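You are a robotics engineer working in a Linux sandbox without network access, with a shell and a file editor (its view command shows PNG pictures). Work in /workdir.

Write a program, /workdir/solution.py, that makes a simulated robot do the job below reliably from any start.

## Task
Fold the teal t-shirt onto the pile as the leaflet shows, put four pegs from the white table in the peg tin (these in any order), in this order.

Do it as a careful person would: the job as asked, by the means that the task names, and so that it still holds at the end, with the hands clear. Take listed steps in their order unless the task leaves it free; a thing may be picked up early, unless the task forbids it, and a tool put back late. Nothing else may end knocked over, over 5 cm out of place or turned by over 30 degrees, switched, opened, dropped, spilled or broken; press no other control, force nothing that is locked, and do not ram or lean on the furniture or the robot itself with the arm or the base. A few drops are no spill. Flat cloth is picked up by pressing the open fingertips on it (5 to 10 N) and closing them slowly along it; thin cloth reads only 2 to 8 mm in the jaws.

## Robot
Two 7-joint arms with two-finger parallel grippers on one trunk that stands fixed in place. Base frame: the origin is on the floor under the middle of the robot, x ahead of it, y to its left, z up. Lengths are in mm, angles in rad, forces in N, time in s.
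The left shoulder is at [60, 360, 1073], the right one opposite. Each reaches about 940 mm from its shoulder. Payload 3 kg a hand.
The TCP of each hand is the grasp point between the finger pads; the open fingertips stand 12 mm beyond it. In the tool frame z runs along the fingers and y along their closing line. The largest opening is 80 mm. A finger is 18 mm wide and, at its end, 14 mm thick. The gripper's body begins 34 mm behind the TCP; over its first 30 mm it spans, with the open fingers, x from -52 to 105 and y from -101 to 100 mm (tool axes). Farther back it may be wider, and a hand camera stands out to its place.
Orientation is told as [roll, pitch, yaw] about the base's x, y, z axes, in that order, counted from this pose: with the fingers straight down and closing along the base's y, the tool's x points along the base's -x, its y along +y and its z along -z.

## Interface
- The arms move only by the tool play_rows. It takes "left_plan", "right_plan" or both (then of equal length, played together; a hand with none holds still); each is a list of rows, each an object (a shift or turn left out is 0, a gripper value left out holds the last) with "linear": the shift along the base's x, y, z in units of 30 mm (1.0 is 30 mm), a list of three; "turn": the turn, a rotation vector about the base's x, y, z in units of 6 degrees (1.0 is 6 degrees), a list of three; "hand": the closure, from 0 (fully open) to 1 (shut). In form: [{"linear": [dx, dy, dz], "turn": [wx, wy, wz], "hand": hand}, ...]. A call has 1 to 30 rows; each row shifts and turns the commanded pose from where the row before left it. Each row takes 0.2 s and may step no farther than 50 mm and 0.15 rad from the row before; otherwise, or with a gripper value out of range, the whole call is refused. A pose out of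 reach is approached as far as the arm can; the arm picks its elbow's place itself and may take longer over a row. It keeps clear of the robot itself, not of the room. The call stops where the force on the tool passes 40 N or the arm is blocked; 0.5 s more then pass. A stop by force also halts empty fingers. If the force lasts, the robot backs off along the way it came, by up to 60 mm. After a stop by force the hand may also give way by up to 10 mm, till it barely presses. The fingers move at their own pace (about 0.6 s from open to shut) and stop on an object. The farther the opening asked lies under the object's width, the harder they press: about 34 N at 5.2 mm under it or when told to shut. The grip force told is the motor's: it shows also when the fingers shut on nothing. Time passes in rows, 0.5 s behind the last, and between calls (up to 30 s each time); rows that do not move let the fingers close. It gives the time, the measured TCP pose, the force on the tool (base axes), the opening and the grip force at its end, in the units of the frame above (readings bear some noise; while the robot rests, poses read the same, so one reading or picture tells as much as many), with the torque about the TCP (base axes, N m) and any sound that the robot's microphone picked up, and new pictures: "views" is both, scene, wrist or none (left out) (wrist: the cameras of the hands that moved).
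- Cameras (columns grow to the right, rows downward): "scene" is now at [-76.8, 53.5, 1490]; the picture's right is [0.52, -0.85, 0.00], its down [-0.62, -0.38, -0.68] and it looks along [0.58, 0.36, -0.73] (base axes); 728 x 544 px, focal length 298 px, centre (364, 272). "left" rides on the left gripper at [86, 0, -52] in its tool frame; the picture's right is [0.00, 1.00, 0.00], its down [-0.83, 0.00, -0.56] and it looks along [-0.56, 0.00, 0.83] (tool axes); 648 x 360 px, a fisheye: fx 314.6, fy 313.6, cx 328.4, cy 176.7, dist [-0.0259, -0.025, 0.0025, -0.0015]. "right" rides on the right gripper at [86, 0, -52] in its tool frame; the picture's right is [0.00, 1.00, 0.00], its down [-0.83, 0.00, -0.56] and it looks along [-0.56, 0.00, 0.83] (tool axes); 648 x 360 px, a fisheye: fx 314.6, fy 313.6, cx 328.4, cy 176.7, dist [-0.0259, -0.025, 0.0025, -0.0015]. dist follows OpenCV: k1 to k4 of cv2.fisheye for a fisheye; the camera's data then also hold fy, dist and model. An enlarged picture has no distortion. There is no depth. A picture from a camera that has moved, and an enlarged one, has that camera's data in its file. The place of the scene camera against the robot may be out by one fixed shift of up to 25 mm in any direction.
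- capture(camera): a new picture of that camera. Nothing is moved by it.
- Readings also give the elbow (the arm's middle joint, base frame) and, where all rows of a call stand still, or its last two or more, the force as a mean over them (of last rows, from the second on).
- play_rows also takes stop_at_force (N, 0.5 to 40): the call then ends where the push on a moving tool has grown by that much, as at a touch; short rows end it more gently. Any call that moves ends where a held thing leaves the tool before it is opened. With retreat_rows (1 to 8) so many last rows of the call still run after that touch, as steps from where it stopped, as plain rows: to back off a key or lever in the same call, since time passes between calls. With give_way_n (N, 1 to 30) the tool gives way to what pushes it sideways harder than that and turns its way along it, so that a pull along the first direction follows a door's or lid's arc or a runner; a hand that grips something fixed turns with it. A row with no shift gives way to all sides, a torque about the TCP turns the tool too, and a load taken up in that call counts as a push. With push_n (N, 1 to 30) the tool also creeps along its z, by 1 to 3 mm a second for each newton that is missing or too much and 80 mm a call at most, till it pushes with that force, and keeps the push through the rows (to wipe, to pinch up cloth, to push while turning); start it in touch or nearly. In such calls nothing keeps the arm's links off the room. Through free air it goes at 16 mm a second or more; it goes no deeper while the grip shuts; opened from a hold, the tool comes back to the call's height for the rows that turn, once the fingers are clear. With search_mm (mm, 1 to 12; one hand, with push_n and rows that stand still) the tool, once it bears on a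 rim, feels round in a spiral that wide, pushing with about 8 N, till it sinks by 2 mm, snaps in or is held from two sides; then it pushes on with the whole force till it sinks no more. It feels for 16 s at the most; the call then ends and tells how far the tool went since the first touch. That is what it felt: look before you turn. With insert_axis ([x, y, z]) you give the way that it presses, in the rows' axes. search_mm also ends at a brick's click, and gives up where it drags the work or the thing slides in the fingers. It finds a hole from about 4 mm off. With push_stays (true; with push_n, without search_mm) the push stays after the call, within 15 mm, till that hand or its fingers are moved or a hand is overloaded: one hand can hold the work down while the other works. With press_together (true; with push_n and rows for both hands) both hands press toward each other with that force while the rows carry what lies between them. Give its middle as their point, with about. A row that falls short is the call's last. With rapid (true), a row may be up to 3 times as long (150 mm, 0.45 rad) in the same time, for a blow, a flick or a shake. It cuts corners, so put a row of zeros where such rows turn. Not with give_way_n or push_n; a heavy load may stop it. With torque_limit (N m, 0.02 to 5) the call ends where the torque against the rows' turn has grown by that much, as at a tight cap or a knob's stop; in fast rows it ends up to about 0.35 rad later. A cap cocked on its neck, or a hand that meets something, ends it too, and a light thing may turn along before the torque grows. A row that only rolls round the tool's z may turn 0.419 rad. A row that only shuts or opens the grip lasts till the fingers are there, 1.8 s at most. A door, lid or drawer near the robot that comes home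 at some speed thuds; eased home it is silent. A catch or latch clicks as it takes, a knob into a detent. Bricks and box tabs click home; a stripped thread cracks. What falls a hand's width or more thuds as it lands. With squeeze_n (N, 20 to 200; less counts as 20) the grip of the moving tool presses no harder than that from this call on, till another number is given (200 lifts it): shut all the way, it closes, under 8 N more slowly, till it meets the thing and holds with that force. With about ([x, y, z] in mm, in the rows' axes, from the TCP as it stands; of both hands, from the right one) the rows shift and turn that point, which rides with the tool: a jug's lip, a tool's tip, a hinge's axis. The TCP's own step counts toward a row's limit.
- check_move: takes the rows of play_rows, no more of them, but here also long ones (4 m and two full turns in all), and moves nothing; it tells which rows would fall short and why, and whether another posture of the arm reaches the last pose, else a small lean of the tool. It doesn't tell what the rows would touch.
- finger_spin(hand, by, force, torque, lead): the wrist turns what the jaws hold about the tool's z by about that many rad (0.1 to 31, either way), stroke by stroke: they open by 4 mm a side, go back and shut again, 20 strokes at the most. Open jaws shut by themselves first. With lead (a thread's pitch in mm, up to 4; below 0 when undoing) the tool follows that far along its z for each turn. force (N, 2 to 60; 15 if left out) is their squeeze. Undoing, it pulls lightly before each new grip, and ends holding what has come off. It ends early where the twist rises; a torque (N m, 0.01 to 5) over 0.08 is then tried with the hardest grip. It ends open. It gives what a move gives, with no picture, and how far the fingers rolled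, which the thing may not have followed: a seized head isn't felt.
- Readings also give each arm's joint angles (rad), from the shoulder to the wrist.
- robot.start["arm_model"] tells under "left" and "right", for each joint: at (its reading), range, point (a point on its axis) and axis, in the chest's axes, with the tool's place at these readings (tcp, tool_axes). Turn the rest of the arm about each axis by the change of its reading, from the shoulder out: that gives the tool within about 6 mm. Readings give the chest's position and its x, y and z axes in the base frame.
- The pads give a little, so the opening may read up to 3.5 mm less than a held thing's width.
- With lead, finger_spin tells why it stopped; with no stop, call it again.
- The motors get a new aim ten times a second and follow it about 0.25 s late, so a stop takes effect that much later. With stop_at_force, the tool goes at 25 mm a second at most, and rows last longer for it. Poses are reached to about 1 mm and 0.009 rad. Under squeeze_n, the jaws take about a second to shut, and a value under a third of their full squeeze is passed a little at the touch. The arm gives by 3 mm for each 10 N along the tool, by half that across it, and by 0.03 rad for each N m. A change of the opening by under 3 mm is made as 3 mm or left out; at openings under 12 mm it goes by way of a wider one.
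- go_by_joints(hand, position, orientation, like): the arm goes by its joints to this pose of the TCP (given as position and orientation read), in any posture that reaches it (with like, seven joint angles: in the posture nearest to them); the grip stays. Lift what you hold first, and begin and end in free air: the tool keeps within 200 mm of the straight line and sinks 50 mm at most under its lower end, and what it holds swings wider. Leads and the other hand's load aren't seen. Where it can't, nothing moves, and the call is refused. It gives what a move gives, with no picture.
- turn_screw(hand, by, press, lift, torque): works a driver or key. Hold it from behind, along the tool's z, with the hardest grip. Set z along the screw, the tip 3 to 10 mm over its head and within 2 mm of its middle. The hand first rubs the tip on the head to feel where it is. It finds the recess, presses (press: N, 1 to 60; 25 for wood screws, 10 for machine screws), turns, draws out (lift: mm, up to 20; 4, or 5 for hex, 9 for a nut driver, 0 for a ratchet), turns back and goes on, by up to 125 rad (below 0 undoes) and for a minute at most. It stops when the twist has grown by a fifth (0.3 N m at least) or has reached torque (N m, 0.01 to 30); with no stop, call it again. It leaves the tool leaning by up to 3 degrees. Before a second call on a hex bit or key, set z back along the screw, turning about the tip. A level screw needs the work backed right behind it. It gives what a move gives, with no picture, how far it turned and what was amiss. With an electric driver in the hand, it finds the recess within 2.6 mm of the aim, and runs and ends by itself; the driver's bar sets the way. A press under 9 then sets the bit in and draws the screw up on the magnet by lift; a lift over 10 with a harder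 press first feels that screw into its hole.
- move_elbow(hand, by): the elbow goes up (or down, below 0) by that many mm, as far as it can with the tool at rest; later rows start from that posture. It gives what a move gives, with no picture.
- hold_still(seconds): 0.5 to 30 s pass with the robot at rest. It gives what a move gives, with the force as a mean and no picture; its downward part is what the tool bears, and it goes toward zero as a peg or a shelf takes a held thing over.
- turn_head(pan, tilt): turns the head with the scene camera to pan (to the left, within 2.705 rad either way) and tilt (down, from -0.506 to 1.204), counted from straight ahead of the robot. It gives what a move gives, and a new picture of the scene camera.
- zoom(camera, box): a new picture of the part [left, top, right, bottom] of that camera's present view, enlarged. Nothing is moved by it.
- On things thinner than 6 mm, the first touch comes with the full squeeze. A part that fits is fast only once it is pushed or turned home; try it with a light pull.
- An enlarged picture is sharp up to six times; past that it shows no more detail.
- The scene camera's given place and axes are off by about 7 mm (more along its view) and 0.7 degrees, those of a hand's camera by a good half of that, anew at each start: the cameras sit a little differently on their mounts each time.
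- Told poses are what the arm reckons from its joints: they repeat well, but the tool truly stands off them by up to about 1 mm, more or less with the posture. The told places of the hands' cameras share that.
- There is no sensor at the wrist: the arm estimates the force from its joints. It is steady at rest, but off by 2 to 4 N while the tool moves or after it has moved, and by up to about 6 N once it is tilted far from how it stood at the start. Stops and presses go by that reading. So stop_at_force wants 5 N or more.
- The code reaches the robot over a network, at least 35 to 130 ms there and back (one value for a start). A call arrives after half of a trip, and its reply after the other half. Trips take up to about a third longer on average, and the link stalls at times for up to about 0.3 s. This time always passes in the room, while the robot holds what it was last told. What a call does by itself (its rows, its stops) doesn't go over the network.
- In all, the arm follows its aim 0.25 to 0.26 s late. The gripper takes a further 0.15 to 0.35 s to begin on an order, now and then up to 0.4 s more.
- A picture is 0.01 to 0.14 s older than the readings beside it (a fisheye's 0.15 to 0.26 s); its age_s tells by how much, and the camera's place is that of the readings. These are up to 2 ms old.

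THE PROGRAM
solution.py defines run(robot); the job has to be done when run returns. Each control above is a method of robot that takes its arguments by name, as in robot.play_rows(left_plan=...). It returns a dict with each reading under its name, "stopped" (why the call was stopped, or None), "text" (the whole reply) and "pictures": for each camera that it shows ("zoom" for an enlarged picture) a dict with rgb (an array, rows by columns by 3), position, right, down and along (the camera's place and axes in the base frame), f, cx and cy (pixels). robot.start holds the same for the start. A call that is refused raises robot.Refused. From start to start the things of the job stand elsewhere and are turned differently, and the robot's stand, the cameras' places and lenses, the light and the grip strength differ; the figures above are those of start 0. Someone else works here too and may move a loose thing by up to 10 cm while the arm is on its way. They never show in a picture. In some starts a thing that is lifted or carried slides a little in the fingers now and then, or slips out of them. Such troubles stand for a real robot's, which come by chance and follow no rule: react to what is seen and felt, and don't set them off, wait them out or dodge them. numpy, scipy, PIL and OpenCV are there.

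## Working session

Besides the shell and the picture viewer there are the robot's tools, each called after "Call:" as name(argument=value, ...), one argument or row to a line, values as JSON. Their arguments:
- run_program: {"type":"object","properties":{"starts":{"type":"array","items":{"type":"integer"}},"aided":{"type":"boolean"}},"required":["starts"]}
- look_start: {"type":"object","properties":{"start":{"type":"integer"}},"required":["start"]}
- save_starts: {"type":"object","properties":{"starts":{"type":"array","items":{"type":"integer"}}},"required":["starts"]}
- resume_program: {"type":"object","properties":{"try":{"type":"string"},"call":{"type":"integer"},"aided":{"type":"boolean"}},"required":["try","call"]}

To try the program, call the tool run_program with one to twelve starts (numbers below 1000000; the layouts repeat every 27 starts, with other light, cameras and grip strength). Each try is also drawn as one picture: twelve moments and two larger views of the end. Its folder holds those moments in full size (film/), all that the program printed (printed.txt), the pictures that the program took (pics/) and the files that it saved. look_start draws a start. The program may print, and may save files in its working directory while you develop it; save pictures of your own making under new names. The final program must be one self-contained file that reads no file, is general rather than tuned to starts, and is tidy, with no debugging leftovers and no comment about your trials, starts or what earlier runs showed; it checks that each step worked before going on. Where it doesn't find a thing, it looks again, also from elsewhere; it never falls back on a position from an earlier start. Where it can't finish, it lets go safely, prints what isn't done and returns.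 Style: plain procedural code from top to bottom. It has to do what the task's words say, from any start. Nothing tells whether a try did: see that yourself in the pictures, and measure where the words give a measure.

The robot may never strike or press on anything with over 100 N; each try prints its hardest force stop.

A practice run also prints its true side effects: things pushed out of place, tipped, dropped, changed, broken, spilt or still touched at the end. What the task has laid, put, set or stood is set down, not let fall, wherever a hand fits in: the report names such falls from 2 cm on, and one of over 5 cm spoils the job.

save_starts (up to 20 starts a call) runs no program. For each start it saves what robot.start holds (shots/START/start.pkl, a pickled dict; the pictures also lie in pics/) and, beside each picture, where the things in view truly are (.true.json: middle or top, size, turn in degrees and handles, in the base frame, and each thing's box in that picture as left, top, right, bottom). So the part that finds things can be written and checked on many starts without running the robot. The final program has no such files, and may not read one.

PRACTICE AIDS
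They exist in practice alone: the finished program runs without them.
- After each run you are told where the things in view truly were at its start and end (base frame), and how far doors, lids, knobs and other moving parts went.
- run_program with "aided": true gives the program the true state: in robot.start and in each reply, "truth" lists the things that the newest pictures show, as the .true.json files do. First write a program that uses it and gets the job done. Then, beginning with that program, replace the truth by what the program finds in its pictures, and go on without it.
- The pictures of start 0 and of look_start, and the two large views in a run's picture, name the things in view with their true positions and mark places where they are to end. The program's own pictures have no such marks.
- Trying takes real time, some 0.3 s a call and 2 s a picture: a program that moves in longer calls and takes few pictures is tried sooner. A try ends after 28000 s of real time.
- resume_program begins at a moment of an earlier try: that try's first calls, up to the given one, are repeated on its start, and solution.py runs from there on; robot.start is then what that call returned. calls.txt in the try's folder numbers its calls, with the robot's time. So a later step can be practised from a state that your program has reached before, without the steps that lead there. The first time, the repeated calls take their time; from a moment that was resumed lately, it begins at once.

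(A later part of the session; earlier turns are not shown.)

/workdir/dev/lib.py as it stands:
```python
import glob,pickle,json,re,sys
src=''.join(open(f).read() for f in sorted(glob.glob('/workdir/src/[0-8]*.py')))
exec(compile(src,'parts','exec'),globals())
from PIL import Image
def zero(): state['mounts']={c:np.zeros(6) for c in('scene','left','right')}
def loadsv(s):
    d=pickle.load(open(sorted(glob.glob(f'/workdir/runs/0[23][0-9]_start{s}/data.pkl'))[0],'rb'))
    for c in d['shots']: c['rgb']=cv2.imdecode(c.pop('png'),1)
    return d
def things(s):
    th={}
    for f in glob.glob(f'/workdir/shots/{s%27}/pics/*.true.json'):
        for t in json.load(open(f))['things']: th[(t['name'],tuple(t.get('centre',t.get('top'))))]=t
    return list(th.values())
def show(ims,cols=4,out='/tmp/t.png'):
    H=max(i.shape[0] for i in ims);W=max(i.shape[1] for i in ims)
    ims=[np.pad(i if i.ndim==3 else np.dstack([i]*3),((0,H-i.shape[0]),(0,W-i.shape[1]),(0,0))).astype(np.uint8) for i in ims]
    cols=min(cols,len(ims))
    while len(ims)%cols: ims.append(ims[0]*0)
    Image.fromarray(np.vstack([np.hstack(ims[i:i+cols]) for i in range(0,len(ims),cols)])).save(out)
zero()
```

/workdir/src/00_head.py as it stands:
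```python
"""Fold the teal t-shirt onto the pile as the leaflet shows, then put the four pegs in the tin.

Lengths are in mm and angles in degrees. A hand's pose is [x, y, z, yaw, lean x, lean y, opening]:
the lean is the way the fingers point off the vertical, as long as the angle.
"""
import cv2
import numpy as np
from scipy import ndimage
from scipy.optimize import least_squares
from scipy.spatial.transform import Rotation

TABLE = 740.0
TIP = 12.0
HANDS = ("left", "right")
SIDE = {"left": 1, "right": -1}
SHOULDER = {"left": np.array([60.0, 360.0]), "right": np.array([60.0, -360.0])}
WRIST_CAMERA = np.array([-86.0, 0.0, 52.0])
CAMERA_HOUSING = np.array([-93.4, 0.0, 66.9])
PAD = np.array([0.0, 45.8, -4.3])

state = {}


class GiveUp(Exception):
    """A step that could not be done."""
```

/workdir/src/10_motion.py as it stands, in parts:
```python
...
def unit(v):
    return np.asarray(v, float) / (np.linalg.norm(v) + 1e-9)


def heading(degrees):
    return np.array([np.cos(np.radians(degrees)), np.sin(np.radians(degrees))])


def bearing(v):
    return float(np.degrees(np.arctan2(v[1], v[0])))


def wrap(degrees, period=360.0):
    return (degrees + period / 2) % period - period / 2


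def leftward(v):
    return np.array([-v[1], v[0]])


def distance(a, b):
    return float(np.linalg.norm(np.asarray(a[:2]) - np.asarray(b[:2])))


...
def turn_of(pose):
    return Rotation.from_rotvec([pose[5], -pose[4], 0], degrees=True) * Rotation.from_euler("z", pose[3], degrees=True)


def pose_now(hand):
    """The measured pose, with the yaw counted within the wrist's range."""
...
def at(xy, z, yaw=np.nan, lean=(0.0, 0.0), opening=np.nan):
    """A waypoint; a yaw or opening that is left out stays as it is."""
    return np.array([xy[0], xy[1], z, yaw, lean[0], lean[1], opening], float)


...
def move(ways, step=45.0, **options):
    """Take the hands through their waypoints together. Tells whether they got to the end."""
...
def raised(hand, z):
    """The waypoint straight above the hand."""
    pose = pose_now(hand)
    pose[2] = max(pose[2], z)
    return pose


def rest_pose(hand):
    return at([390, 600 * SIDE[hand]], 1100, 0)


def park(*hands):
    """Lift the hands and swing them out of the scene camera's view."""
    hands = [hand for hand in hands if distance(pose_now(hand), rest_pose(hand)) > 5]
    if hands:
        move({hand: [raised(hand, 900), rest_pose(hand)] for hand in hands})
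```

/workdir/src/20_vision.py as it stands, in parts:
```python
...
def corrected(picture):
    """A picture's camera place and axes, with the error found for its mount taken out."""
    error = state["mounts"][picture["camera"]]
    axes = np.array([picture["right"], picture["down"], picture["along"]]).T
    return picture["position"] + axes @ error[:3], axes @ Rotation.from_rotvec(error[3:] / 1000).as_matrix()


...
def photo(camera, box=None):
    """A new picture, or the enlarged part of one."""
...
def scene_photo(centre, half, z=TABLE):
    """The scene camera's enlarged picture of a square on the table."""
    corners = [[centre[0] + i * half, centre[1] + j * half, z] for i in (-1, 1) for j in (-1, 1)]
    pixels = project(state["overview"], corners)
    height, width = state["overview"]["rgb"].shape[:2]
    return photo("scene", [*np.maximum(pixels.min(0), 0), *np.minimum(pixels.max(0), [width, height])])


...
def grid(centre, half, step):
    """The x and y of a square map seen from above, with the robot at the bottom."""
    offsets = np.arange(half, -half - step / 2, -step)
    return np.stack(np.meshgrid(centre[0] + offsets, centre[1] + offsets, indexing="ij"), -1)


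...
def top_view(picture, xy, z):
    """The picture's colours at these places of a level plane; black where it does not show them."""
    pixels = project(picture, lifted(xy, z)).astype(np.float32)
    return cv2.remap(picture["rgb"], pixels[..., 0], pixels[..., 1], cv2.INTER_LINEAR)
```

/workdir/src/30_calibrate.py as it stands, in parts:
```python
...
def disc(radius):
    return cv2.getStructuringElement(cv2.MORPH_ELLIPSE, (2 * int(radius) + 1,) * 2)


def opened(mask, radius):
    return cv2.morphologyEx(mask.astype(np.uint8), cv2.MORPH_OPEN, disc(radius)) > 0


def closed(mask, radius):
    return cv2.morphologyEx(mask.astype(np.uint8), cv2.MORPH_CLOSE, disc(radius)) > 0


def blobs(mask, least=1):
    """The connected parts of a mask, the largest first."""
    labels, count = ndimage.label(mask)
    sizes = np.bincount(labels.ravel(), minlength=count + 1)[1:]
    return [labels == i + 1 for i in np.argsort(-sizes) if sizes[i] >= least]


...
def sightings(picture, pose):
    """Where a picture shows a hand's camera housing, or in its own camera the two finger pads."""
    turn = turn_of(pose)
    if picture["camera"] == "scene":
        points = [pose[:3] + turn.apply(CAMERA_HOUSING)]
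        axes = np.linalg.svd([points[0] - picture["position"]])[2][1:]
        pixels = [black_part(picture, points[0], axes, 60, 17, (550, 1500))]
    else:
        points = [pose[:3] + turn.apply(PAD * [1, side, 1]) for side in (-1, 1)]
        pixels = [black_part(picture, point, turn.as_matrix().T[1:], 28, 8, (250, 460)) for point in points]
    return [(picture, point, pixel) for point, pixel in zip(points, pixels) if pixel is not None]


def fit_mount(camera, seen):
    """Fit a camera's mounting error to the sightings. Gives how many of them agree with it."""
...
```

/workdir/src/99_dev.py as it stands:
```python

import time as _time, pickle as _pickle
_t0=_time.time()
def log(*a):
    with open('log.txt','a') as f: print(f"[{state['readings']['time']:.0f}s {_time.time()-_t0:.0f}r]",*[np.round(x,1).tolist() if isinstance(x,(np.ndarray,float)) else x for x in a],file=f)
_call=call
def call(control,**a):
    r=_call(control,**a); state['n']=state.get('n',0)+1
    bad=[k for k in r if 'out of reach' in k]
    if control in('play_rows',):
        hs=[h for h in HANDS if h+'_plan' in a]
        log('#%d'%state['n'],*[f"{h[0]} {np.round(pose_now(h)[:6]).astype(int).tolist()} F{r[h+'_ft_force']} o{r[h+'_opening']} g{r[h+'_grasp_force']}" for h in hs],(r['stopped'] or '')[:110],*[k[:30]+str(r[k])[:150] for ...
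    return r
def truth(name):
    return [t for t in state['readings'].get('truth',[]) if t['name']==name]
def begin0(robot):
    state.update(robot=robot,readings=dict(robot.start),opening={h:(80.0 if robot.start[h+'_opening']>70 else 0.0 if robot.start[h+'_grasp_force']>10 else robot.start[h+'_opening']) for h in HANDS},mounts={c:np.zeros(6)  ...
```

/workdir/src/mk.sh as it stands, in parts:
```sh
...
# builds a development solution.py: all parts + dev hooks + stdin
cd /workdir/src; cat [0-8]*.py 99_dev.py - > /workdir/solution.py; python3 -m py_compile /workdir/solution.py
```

View /tmp/t.png

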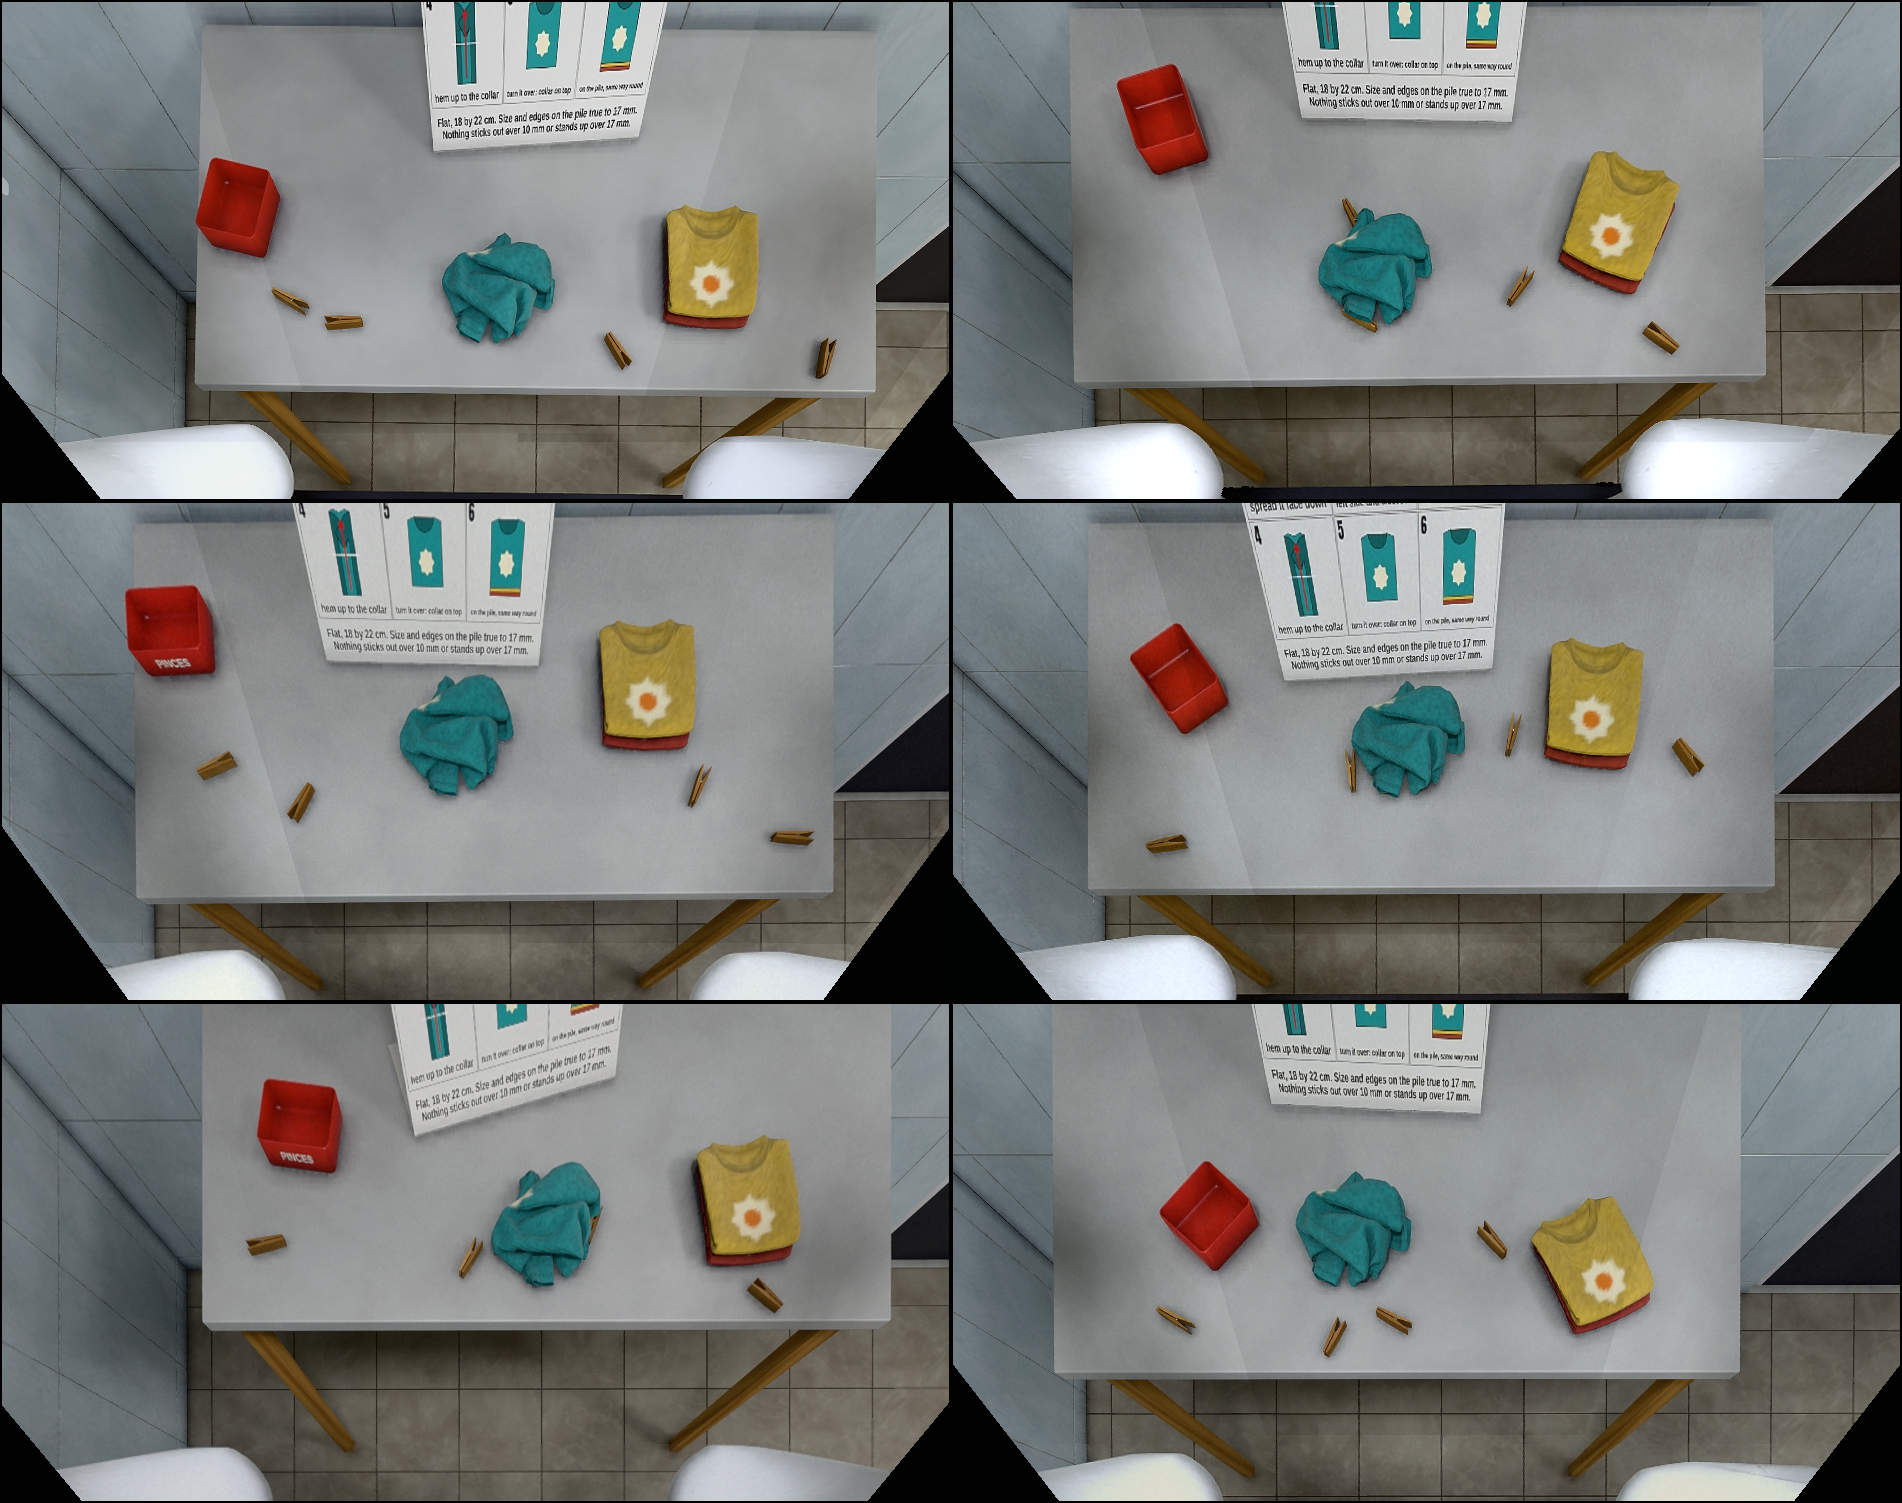

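```bash
cd /workdir/runs; for r in 015 016 017 018 020 021 023; do echo == $r; sed -n '/^def run/,$p' ${r}_start14/solution.py | cut -c1-330; done
```

```text
== 015
def run(robot):
    setup(robot); note(robot.hold_still(seconds=0.5)); status(); snap()
    d=298
    def go(way,step=25,**k): move(left=[([x,30+d/2,z],None) for x,z in way],right=[([x,30-d/2,z],None) for x,z in way],step=step,**k)
    go([(330,1200),(325,1050)],views='wrist'); snap(); zoom_at([330,30,800],300)
    go([(380,1000),(520,930)],views='wrist'); zoom_at([380,30,740],260)
    go([(620,880)]); zoom_at([420,30,740],260)
    go([(760,800),(770,780)]); zoom_at([520,30,740],260)
    letgo('left','right'); clear('left','right')
    zoom_at([560,50,740],300)
== 016
def run(robot):
    setup(robot); note(robot.hold_still(seconds=0.5)); status(); snap()
    R=RY(90)
    move(right=[([490,-60,900],R,0.5),([490,-60,775],R,0.5),([490,-60,758],R,0.5)])
    move(right=[([485,-240,758],R)],step=15,views='wrist')
    move(right=[([485,-240,900],R)]); clear('right')
    zoom_at([560,50,740],300)
    R=RY(0,-20)
    f=lambda x,z: dict(left=[([x,135,z],R,0.3)],right=[([x,-95,z],R,0.3)])
    move(**f(700,900)); move(**f(700,775)); move(**f(705,760)); move(**f(810,760),step=15,views='wrist'); move(**f(780,900))
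    clear('left','right')
    zoom_at([560,50,740],300)
== 017
def run(robot):
    setup(robot); note(robot.hold_still(seconds=0.5)); status(); snap()
    R=RY(0)
    f=lambda x,z: dict(left=[([x,140,z],R,0.6)],right=[([x,-105,z],R,0.6)])
    move(**f(480,900)); move(**f(480,775)); move(**f(480,753),step=10); move(**f(425,753),step=15); move(**f(425,900))
    clear('left','right')
    zoom_at([560,20,740],300)
    A=np.array([828-55-14,-138+8.]); B=A+[0,2*(68-8)]
    R=RY(0,-15)
    move(right=[([*A,900],R,0.7)])
    grab1(right=(A,R),opening=26,press=753.5)
    move(right=[(p,R) for p in arc(A,B,45,z1=775)],step=20,views='wrist')
    letgo('right',opening=26); clear('right')
    zoom_at([560,20,740],300)
    A=np.array([565-55-14,218-4.]); B=np.array([A[0],2*(20+90)-A[1]])
    R=RY(0)
    move(left=[([*A,900],R,0.7)])
    grab1(left=(A,R),opening=26)
    move(left=[(p,R) for p in arc(A,B,75,z1=785)],step=20,views='wrist')
    letgo('left',opening=26); clear('left')
    zoom_at([560,20,740],300)
== 018
def run(robot):
    setup(robot); note(robot.hold_still(seconds=0.5)); status(); snap()
    A=np.array([772-16,-138+20.]); B=np.array([A[0],2*(20-90)-A[1]+10])
    R=RY(0)
    move(right=[([*A,900],R,0.7)])
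    grab1(right=(A,R),opening=26,press=752)
    move(right=[(p,R) for p in arc(A,B,35,z1=772)],step=20,views='wrist')
    letgo('right',opening=26); clear('right')
    zoom_at([560,20,740],300)
    A=np.array([600,178-10.]); B=np.array([A[0],2*(20+90)-A[1]])
    R=RY(-90)
    move(left=[([*A,900],R,0.7)])
    grab1(left=(A,R),opening=26)
    move(left=[(p,RY(-90,0,0)) for p in arc(A,B,40,z1=775)],step=20,views='wrist')
    letgo('left',opening=26); clear('left')
    zoom_at([560,20,740],300)
== 020
def run(robot):
    setup(robot); note(robot.hold_still(seconds=0.5)); status(); snap()
    for h,A,B,y0,y1,sg in(('left',[526,156.],[468,15.],-147+0,-65,-1),):
        A=np.array(A);B=np.array(B)
        move(**{h:[([*A,900],RY(y0),0.7)]})
        grab1(**{h:(A,RY(y0))},opening=26,press=752)
        W=arc(A,B,70,z1=790)
        move(**{h:[(p,RY(y0+(y1-y0)*(i+1)/8)) for i,p in enumerate(W)]},step=20,views='wrist')
        letgo(h,opening=34); clear(h)
        zoom_at([560,20,740],300)
== 021
def run(robot):
    setup(robot); note(robot.hold_still(seconds=0.5)); status(); snap()
    RL=tilt(RY(-90),[1,0,0],-12); RR=tilt(RY(90),[1,0,0],12)
    A=np.array([748,82.]); B=np.array([748,-38.])
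    move(left=[([*A+[0,60],900],RL,0.7),([*A,850],RL,0.7)],right=[([*B-[0,60],900],RR,0.7),([*B,850],RR,0.7)])
    grab1(left=(A,RL),right=(B,RR),opening=28,press=753)
    zoom_at([560,20,740],300)
    a=arc(A,[352,80],150,z1=790,n=10); b=arc(B,[352,-40],150,z1=790,n=10)
    move(left=[(p,tilt(RL,[0,1,0],-2*(i+1))) for i,p in enumerate(a[:5])],right=[(p,tilt(RR,[0,1,0],-2*(i+1))) for i,p in enumerate(b[:5])],step=25,views='wrist')
    zoom_at([560,20,740],300)
    move(left=[(p,tilt(RL,[0,1,0],-2*(i+6))) for i,p in enumerate(a[5:])],right=[(p,tilt(RR,[0,1,0],-2*(i+6))) for i,p in enumerate(b[5:])],step=25,views='wrist')
    letgo('left','right',opening=34); clear('left','right')
    zoom_at([480,20,740],220)
== 023
def run(robot):
    setup(robot); note(robot.hold_still(seconds=0.5)); status(); snap()
    RL=tilt(RY(-90),[1,0,0],-12); RR=tilt(RY(90),[1,0,0],12)
    A=np.array([526,76.]); B=np.array([526,-52.])
    move(left=[([*A+[0,60],900],RL,0.6),([*A,850],RL,0.6)],right=[([*B-[0,60],900],RR,0.6),([*B,850],RR,0.6)])
    grab1(left=(A,RL),right=(B,RR),opening=34,press=756)
    def go(way,**k): move(left=[([x,A[1]+2,z],tilt(RL,[0,1,0],-t)) for x,z,t in way],right=[([x,B[1]-2,z],tilt(RR,[0,1,0],-t)) for x,z,t in way],**k)
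    go([(530,800,0),(580,900,0),(680,1000,0),(760,1010,0)],step=25,views='wrist')
    zoom_at([760,20,880],220)
    go([(750,975,0),(690,930,10),(600,850,20),(520,790,25),(500,775,25)],step=20,views='wrist')
    play(left=[{'hand':0.62}],right=[{'hand':0.62}],tag='open')
    go([(475,810,25),(470,900,10)]); clear('left','right')
    zoom_at([620,20,750],170)
```

```bash
cd /workdir/src; cat >> 30_calibrate.py <<'E'

def learn_white(picture):
    """Keep the colour in which a camera sees the white table."""
    place, axes = corrected(picture)
    view = top_view(picture, grid(place[:2] + axes[:2, 2] * (place[2] - TABLE) / -axes[2, 2], 200, 4), TABLE)
    pixels = view.reshape(-1, 3) + 1.0
    pixels = pixels[(pixels.min(1) > 0.65 * pixels.max(1)) & (pixels.max(1) > 50)]
    if len(pixels) < 100:
        raise GiveUp("the white table is not in view")
    state["white"][picture["camera"]] = np.median(pixels[pixels.sum(1) >= np.median(pixels.sum(1))], axis=0)


def calibrate():
    """Show both hands to the cameras in a few places, and so find the cameras' mounting errors."""
    move({hand: [raised(hand, 1100), rest_pose(hand)] for hand in HANDS})
    state["overview"] = dict(call("turn_head", pan=0.0, tilt=0.78)["pictures"]["scene"], camera="scene")
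    learn_white(state["overview"])
    eye = state["overview"]["position"]
    seen = {camera: [] for camera in state["mounts"]}
    for x, y, z in ((480, 330, 880), (590, 160, 880), (440, 140, 1020), (430, 140, 880)):
        ways = {}
        for hand in HANDS:
            sight = np.array([x, y * SIDE[hand], z]) - eye
            lean = np.degrees(np.arctan2(-sight[2], np.hypot(*sight[:2]))) - 12
            ways[hand] = [at([x, y * SIDE[hand]], z, bearing(sight), -lean * unit(sight[:2]), 80)]
        move(ways)
        for hand in HANDS:
            pose, own = pose_now(hand), photo(hand)
            housing = pose[:3] + turn_of(pose).apply(CAMERA_HOUSING)
            seen["scene"] += sightings(scene_photo(housing, 90, housing[2]), pose)
            seen[hand] += sightings(own, pose)
            if x > 550:
                learn_white(own)
    park(*HANDS)
    if min(fit_mount(camera, seen[camera]) for camera in seen) < 3:
        raise GiveUp("the cameras do not show the hands clearly")

E
cat > 40_survey.py <<'E'

# ---------------------------------------------------------------- finding the things on the table

def colours(picture, xy, z):
    """Masks of the job's colours at these places of a level plane."""
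    view = top_view(picture, xy, z)
    balanced = cv2.GaussianBlur((view + 2.0) / state["white"][picture["camera"]], (0, 0), 0.7)
    hue, strength, light = cv2.split(cv2.cvtColor(balanced.astype(np.float32), cv2.COLOR_RGB2HSV))
    shown = ndimage.binary_erosion(view.any(-1), iterations=2, border_value=1)
    return {"shown": shown,
            "light": light,
            "white": shown & (strength < 0.1) & (light > 0.4),
            "teal": shown & (strength > 0.33) & (hue > 160) & (hue < 205),
            "yellow": shown & (strength > 0.4) & (hue >= 40.5) & (hue < 65),
            "brown": shown & (strength > 0.4) & (hue >= 20) & (hue < 40.5),
            "red": shown & (strength > 0.55) & (np.abs(wrap(hue)) < 16),
            "cream": shown & (strength > 0.1) & (hue > 15) & (hue < 70) & (light > 0.75)}


def fit_box(picture, points, z, size):
    """Middle, direction and misfit of the box of that size whose outline, seen at mid height z, these points fill."""
    place = corrected(picture)[0]
    slant = (points.mean(0) - place[:2]) * size[2] / (place[2] - z)
    angles = np.arange(0, 360, 5.0)
    normals = heading(angles).T
    extent = (points @ normals.T).max(0) - np.abs(normals @ slant) / 2
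    fits = []
    for angle in np.arange(-90, 90, 1.0):
        rest = extent - np.array(size[:2]) @ np.abs(heading(angles - angle)) / 2
        middle = rest @ normals / 36
        fits.append((np.sqrt(np.mean((rest - normals @ middle) ** 2)), angle, middle))
    misfit, angle, middle = min(fits, key=lambda fit: fit[0])
    return {"middle": middle, "angle": angle, "misfit": misfit}


def within(xy, box, size, margin=0.0):
    """Which of these places lie on a box's footprint."""
    along = heading(box["angle"])
    offset = np.asarray(xy) - box["middle"]
    return (np.abs(offset @ along) < size[0] / 2 + margin) & (np.abs(offset @ leftward(along)) < size[1] / 2 + margin)


def on_table(xy, margin=0.0):
    """Which of these places lie behind the table's near edge."""
    return (np.asarray(xy) - state["edge"]) @ state["inward"] > margin


def edge_at(y):
    return state["edge"][0] - (y - state["edge"][1]) * state["inward"][1] / state["inward"][0]


def find_edge(xy, seen):
    """The table's near edge, from where the white top begins straight ahead of the robot."""
    top = blobs(opened(closed(seen["white"], 2), 12))[0]
    columns = np.flatnonzero((np.abs(xy[0, :, 1]) < 250) & top.any(0))
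    nearest = np.where(top, xy[..., 0], np.inf).min(0)[columns]
    y, gap = xy[0, columns, 1], len(columns) // 2
    slope = np.median((nearest[gap:] - nearest[:-gap]) / (y[gap:] - y[:-gap]))
    state["edge"] = np.array([np.median(nearest - slope * y) + 15, 0.0])
    state["inward"] = unit([1, -slope])
    state["table"] = top


def find_leaflet(xy, seen):
    """The part of the map that the leaflet covers, told by its print."""
    coloured = ndimage.binary_dilation(seen["teal"] | seen["yellow"] | seen["brown"] | seen["red"], iterations=8)
    strokes = seen["light"] < 0.7 * cv2.morphologyEx(seen["light"], cv2.MORPH_CLOSE, disc(3))
    paper = ndimage.uniform_filter(seen["white"] * 1.0, 15) > 0.3
    parts = blobs(closed(strokes & paper & ~coloured & seen["shown"] & on_table(xy, 200), 14), 1500)
    if not parts:
        raise GiveUp("the leaflet is not in view")
    front = xy[parts[0]]
    eye = state["overview"]["position"][:2]
    corners = (xy[0, 0] - np.r_[front, eye + 3 * (front - eye)])[:, ::-1] / MAP_STEP
    mask = cv2.fillConvexPoly(np.zeros(xy.shape[:2], np.uint8), cv2.convexHull(corners.astype(np.int32)), 1)
    state["leaflet"] = cv2.dilate(mask, disc(25 / MAP_STEP)) > 0


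def on_map(mask, xy):
    """A mask of the table's map, read at other places."""
    index = np.round((MAP[0, 0] - np.asarray(xy)) / MAP_STEP).astype(int)
    return mask[np.clip(index[..., 0], 0, mask.shape[0] - 1), np.clip(index[..., 1], 0, mask.shape[1] - 1)]


def usable(xy):
    return on_table(xy) & ~on_map(state["leaflet"], xy)


def find_pile(picture, near):
    xy = grid(near, 260, 1.5)
    seen = colours(picture, xy, PILE_TOP - 11)
    parts = blobs(opened(seen["yellow"] & usable(xy), 4), 8000)
    pile = fit_box(picture, xy[parts[0]], PILE_TOP - 11, PILE) if parts else None
    if pile is None or pile["misfit"] > 15:
        return None
    flower = ndimage.binary_fill_holes(parts[0]) & ~parts[0]
    if flower.any() and (xy[flower].mean(0) - pile["middle"]) @ heading(pile["angle"]) > 0:
        pile["angle"] = wrap(pile["angle"] + 180)
    return pile


def find_tin(picture, near):
    xy = grid(near, 220, 1.5)
    seen = colours(picture, xy, TABLE + TIN[2] / 2)
    red = seen["red"] & usable(xy) & ~ndimage.binary_dilation(opened(seen["yellow"], 5), iterations=30)
    parts = blobs(closed(red, 4), 3500)
    tin = fit_box(picture, xy[parts[0]], TABLE + TIN[2] / 2, TIN) if parts else None
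    return tin if tin and tin["misfit"] < 12 else None


def find_pegs(picture, xy, step):
    """The pegs that lie on the table in a picture; one that the shirt touches or hides is not free."""
    seen = colours(picture, xy, TABLE + PEG[2] / 2)
    others = opened(seen["yellow"], 6 / step) | opened(seen["red"], 4 / step)
    others = ndimage.binary_fill_holes(closed(others, 25 / step) | seen["teal"])
    brown = seen["brown"] & usable(xy) & (cv2.dilate((others & ~seen["teal"]).astype(np.uint8), disc(5 / step)) == 0)
    gap = ndimage.distance_transform_edt(~opened(seen["teal"], 3 / step)) * step
    pegs = []
    for part in blobs(closed(opened(brown, 1.6 / step), 4 / step), 250 / step ** 2):
        peg = fit_box(picture, xy[part], TABLE + PEG[2] / 2, PEG)
        jaws = within(xy, peg, (24, 56))
        peg["free"] = peg["misfit"] < 5 and not np.any(gap[jaws | part] < 2)
        pegs.append(peg)
    return pegs


def survey(hands=HANDS):
    """Look over the whole table with the scene camera: its map, the pegs on it, and the room between things."""
    park(*hands)
    tiles = [scene_photo([680, y], 340) for y in (480, -480, 0)]
    seen = colours(state["overview"], MAP, TABLE)
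    for tile in tiles:
        part = colours(tile, MAP, TABLE)
        seen = {name: np.where(part["shown"], part[name], seen[name]) for name in seen}
    if "edge" not in state:
        find_edge(MAP, seen)
        find_leaflet(MAP, seen)
    pegs = []
    for tile, low, high in zip(tiles, (240, -1000, -240), (1000, -240, 240)):
        pegs += [peg for peg in find_pegs(tile, MAP, MAP_STEP) if low - 5 < peg["middle"][1] < high + 5
                 and all(distance(peg["middle"], other["middle"]) > 15 for other in pegs)]
    things = opened(seen["teal"] | seen["yellow"] | seen["brown"] | seen["red"], 1) & usable(MAP)
    clear = ndimage.binary_fill_holes(state["table"] | things) & usable(MAP) & ~things
    state["room"] = ndimage.distance_transform_edt(ndimage.binary_fill_holes(clear) & ~things) * MAP_STEP
    return seen, pegs


def locate(name, colour, finder, seen):
    """Find the pile or the tin: roughly in the table's map, then closely in an enlarged picture."""
    for part in blobs(opened(seen[colour], 4) & usable(MAP), 800)[:3]:
        near = MAP[part].mean(0)
        found = finder(scene_photo(near, 210), near)
        if found:
            state[name] = found
            return
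    raise GiveUp("the %s is not in view" % name)

E
python3 - <<'E'
s=open('00_head.py').read()
s=s.replace('\nstate = {}','''
PILE = (224.0, 181.0, 14.0)
PILE_TOP = TABLE + 42
TIN = (137.0, 117.0, 45.0)
PEG = (74.0, 13.0, 16.0)

MAP_STEP = 2.0
MAP = np.stack(np.meshgrid(np.arange(1200, 100, -MAP_STEP), np.arange(950, -950, -MAP_STEP), indexing="ij"), -1)

state = {}''')
open('00_head.py','w').write(s)
s=open('99_dev.py').read().replace("state.update(robot=robot,","state.update(white={},robot=robot,")
open('99_dev.py','w').write(s)
E
cd ../dev; cat > t_sv.py <<'E'
from lib import *
import lib,time
np.set_printoptions(suppress=True,precision=0,linewidth=170)
def fake(s):
    d=loadsv(s); state.clear(); zero(); state['white']={}; state['overview']=d['shots'][0]; learn_white(state['overview'])
    seen=[x for p in d['shots'] if p['tag']=='scenepad' for x in sightings(p,p['pose'])]
    if seen: fit_mount('scene',seen)
    lib.park=lambda *a:None
    lib.scene_photo=lambda c,h,z=0: d['shots'][1+int(np.argmin(np.abs(c[1]-np.array([480,0,-480]))))]
if __name__=='__main__':
  ims=[]
  for s in map(int,sys.argv[1:]):
    fake(s); t=time.time(); seen,pegs=survey(); locate('pile','yellow',find_pile,seen); locate('tin','red',find_tin,seen); t=time.time()-t
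    th=things(s)
    def err(b):
        q=min(th,key=lambda t:distance(t.get('centre',t.get('top')),b['middle'])+(99 if 'red' in t['name'] or 'teal' in t['name'] else 0)); e=b['middle']-q.get('centre',q.get('top'))[:2]
        return f"({e[0]:.0f},{e[1]:.0f},{wrap(b['angle']-q['yaw']-(90 if 'yell' in q['name'] else 0),180):.0f}|{b['misfit']:.1f}{'' if b.get('free',1) else 'X'})"
    lf=MAP[state['leaflet']&(np.abs(MAP[...,1])<200)]
    print(s,'%.1fs'%t,'edge',state['edge'][0].round(),round(bearing(state['inward'])),'leaf',lf[:,0].min() if len(lf) else None,'pile',state['pile']['middle'],state['pile']['angle'],err(state['pile']),'tin',state['tin']['middle'],err(state['tin']),'pegs',*map(err,pegs))
    im=top_view(state['overview'],MAP,740.).copy(); im[state['leaflet']]//=2; im[state['room']>50,1]=220; im[np.abs((MAP-state['edge'])@state['inward'])<2]=(255,0,0); ims.append(im[::2,::2])
  show(ims,4)
E
python3 t_sv.py 1 3 4 5 7 11 14 16 17 18 19 21 22 23 26
```

```text
Traceback (most recent call last):
  File "/workdir/dev/t_sv.py", line 13, in <module>
    fake(s); t=time.time(); seen,pegs=survey(); locate('pile','yellow',find_pile,seen); locate('tin','red',find_tin,seen); t=time.time()-t
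                                      ~~~~~~^^
  File "parts", line 467, in survey
  File "parts", line 401, in find_leaflet
lib.GiveUp: the leaflet is not in view
```

View /tmp/t.png

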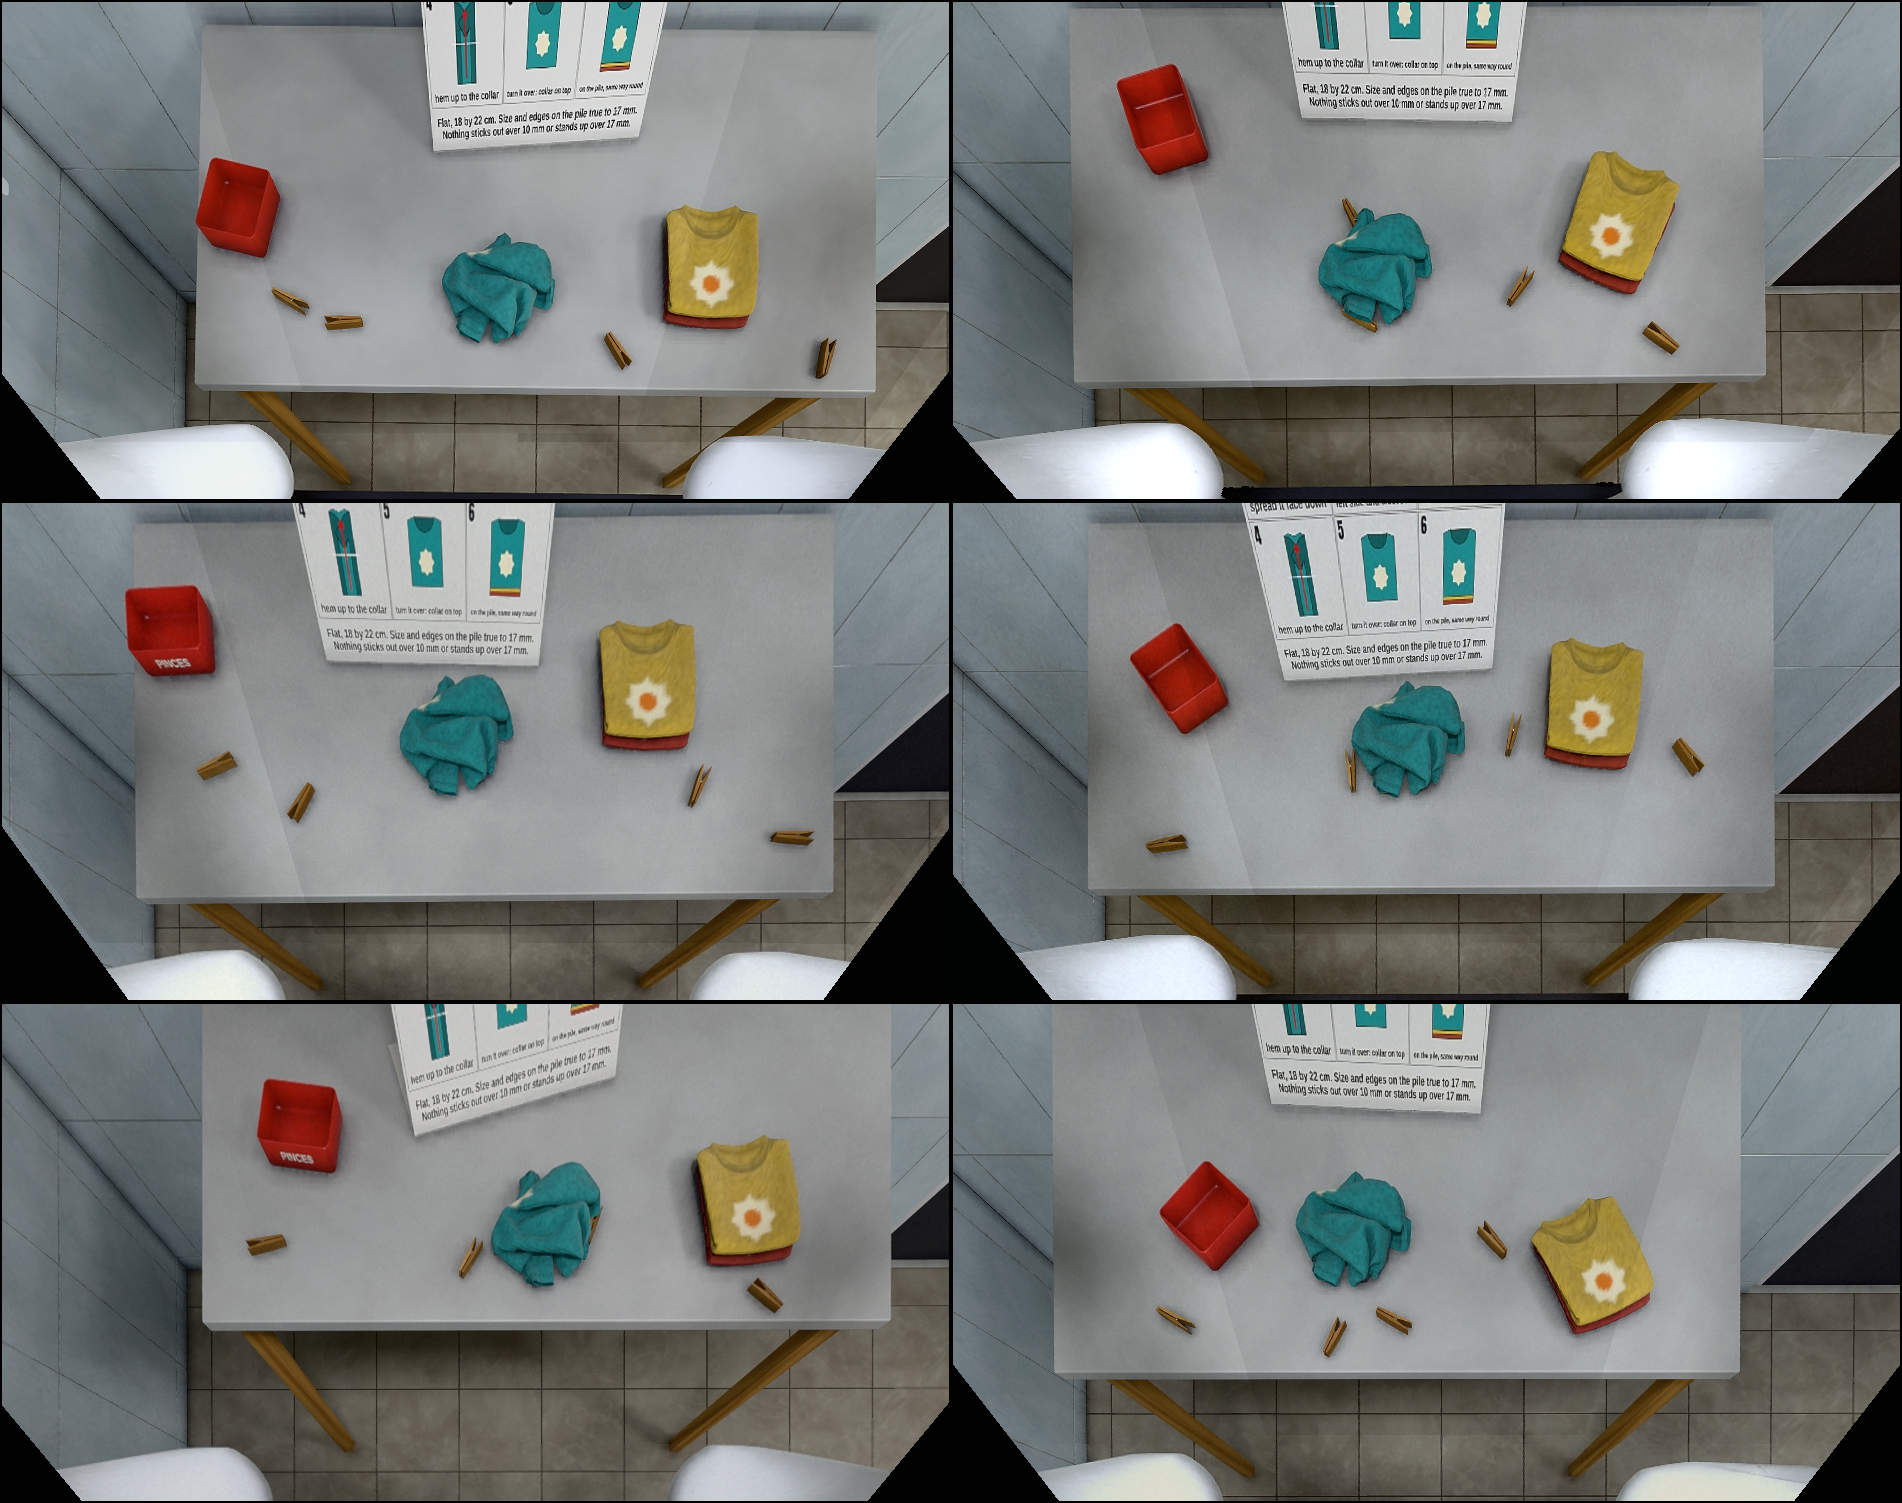

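```bash
cd /workdir/src; sed -i 's/strokes = seen\["light"\] < 0.7 \*/strokes = seen["light"] < 0.85 */' 40_survey.py; cd ../dev; python3 t_sv.py 1 3 4 5 7 11 14 16 17 18 19 21 22 23 26
```

```text
Traceback (most recent call last):
  File "/workdir/dev/t_sv.py", line 13, in <module>
    fake(s); t=time.time(); seen,pegs=survey(); locate('pile','yellow',find_pile,seen); locate('tin','red',find_tin,seen); t=time.time()-t
                                                ~~~~~~^^^^^^^^^^^^^^^^^^^^^^^^^^^^^^^^
  File "parts", line 486, in locate
lib.GiveUp: the pile is not in view
```

```bash
cd /workdir/dev; python3 - <<'E'
from t_sv import *
ims=[]
for s in(1,14):
    fake(s); seen,pegs=survey(); print(state['edge'],state['inward'],len(pegs))
    st=seen["light"] < 0.85 * cv2.morphologyEx(seen["light"], cv2.MORPH_CLOSE, disc(3))
    ims+=[np.dstack([seen['white'],st,state['leaflet']])*200]
show(ims,2)
E
```

```text
[388.   0.] [1. 0.] 5
[368.   0.] [1. 0.] 4
```

View /tmp/t.png

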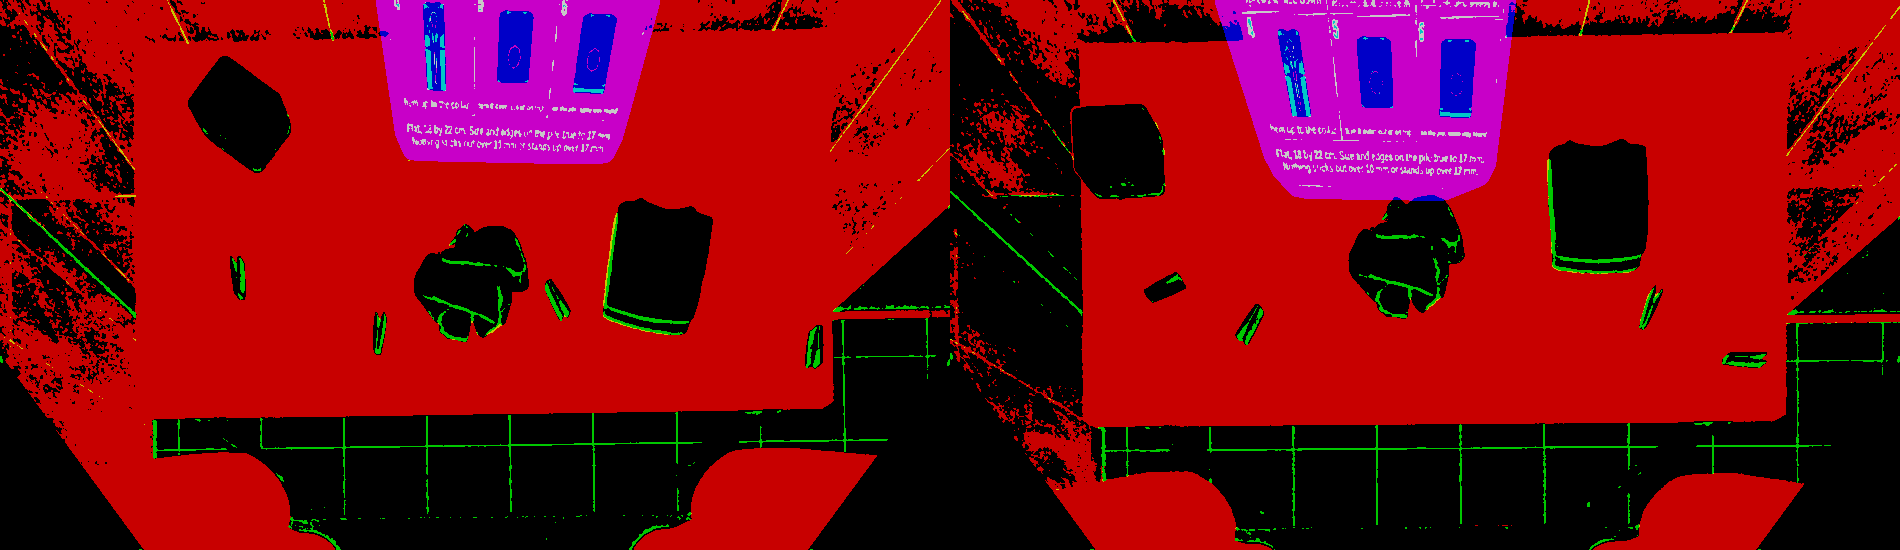

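```bash
cd /workdir/src; python3 - <<'E'
s=open('40_survey.py').read()
s=s.replace('''    state["table"] = top
''','''    line = state["edge"] + np.arange(-900, 900, 5.0)[:, None] * leftward(state["inward"])
    rim = on_map(top, line + 10 * state["inward"]) & ~on_map(top, line - 40 * state["inward"])
    ends = line[blobs(ndimage.binary_closing(rim, iterations=8))[0]] @ leftward(state["inward"])
    state["ends"] = ends.min(), ends.max()
''')
s=s.replace('''    clear = ndimage.binary_fill_holes(state["table"] | things) & usable(MAP) & ~things
    state["room"] = ndimage.distance_transform_edt(ndimage.binary_fill_holes(clear) & ~things) * MAP_STEP
''','''    along = MAP @ leftward(state["inward"])
    clear = usable(MAP) & ~on_table(MAP, 600) & (along > state["ends"][0]) & (along < state["ends"][1])
    state["room"] = ndimage.distance_transform_edt(clear & ~ndimage.binary_fill_holes(things)) * MAP_STEP
''')
open('40_survey.py','w').write(s)
E
cd ../dev; python3 - <<'E'
from t_sv import *
for s in(1,14,4):
    fake(s); seen,pegs=survey(); print(state['ends'],[(p['middle'],p['misfit']) for p in pegs])
    for part in blobs(opened(seen['yellow'], 4) & usable(MAP), 100): print(part.sum(),MAP[part].mean(0),fit_box(state['overview'],MAP[part],771,PILE))
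    near=MAP[blobs(seen['yellow'])[0]].mean(0); xy=grid(near,260,1.5); c=colours(lib.scene_photo(near,0),xy,771.); print(c['yellow'].sum(),[b.sum() for b in blobs(opened(c['yellow'],4))])
E
```

```text
(np.float64(-721.2556885635144), np.float64(638.7443087168397)) [(array([638., 468.]), np.float64(4.741453822222951)), (array([ 500., -672.]), np.float64(2.7871774311572497)), (array([ 589., -912.]), np.float64(10.205342100855518)), (array([ 594., -161.]), np.float64(3.6543865607013952)), (array([528., 190.]), np.float64(4.392782585424751))]
8589 [ 685. -367.] {'middle': array([ 680., -365.]), 'angle': np.float64(-9.0), 'misfit': np.float64(13.895164079749884)}
14046 [np.int64(14026)]
(np.float64(-722.9689446777253), np.float64(682.0310525123658)) [(array([617., 515.]), np.float64(3.041006095373159)), (array([545., 346.]), np.float64(3.158746652827114)), (array([ 476., -631.]), np.float64(3.3003234757553113)), (array([ 578., -443.]), np.float64(5.573235241181051))]
8849 [ 806. -348.] {'middle': array([ 801., -347.]), 'angle': np.float64(3.0), 'misfit': np.float64(12.163375570952974)}
14495 [np.int64(14468)]
(np.float64(-793.8363880017921), np.float64(571.163609268563)) [(array([504., 263.]), np.float64(3.263090778254098)), (array([548., 369.]), np.float64(4.473704242072943)), (array([ 432., -697.]), np.float64(3.696239102581093)), (array([ 447., -283.]), np.float64(3.3433100425911233))]
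8161 [ 638. -478.] {'middle': array([ 632., -476.]), 'angle': np.float64(0.0), 'misfit': np.float64(16.16199334855026)}
13418 [np.int64(13395)]
```

```bash
cd /workdir/src; python3 - <<'E'
s=open('40_survey.py').read()
s=s.replace('''    return on_table(xy) & ~on_map(state["leaflet"], xy)
''','''    """Which of these places lie on the table and in front of the leaflet."""
    along = np.asarray(xy) @ leftward(state["inward"])
    return on_table(xy) & (along > state["ends"][0] - 60) & (along < state["ends"][1] + 60) & ~on_map(state["leaflet"], xy)
''')
open('40_survey.py','w').write(s)
E
cd ../dev; python3 - <<'E'
from t_sv import *
ims=[]
for s in(18,22,26,19):
    fake(s); seen,pegs=survey()
    for name,col in(('folded yellow t-shirt',(0,0,255)),):
        q=[t for t in things(s) if t['name']==name][0]; u=heading(q['yaw']+90); v=leftward(u)
        g=grid([0,0],150,0.75); xy=np.array(q['centre'][:2])+g[...,:1]*u+g[...,1:]*v
        p=lib.scene_photo(q['centre'],0); im=top_view(p,xy,775.).copy(); m=ndimage.binary_fill_holes(opened(colours(p,xy,775.)['yellow'],3))
        print(s,g[m].min(0),g[m].max(0))
        im[(np.abs(np.abs(g[...,0])-114.5)<0.4)|(np.abs(np.abs(g[...,1])-94.5)<0.4)]=col; im[m&~ndimage.binary_erosion(m)]=(0,255,0); ims.append(im)
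show(ims,4)
E
```

```text
18 [-121.  -90.] [101.  88.]
22 [-122.  -92.] [99. 87.]
26 [-112.  -89.] [106.  93.]
19 [-122.  -93.] [99. 88.]
```

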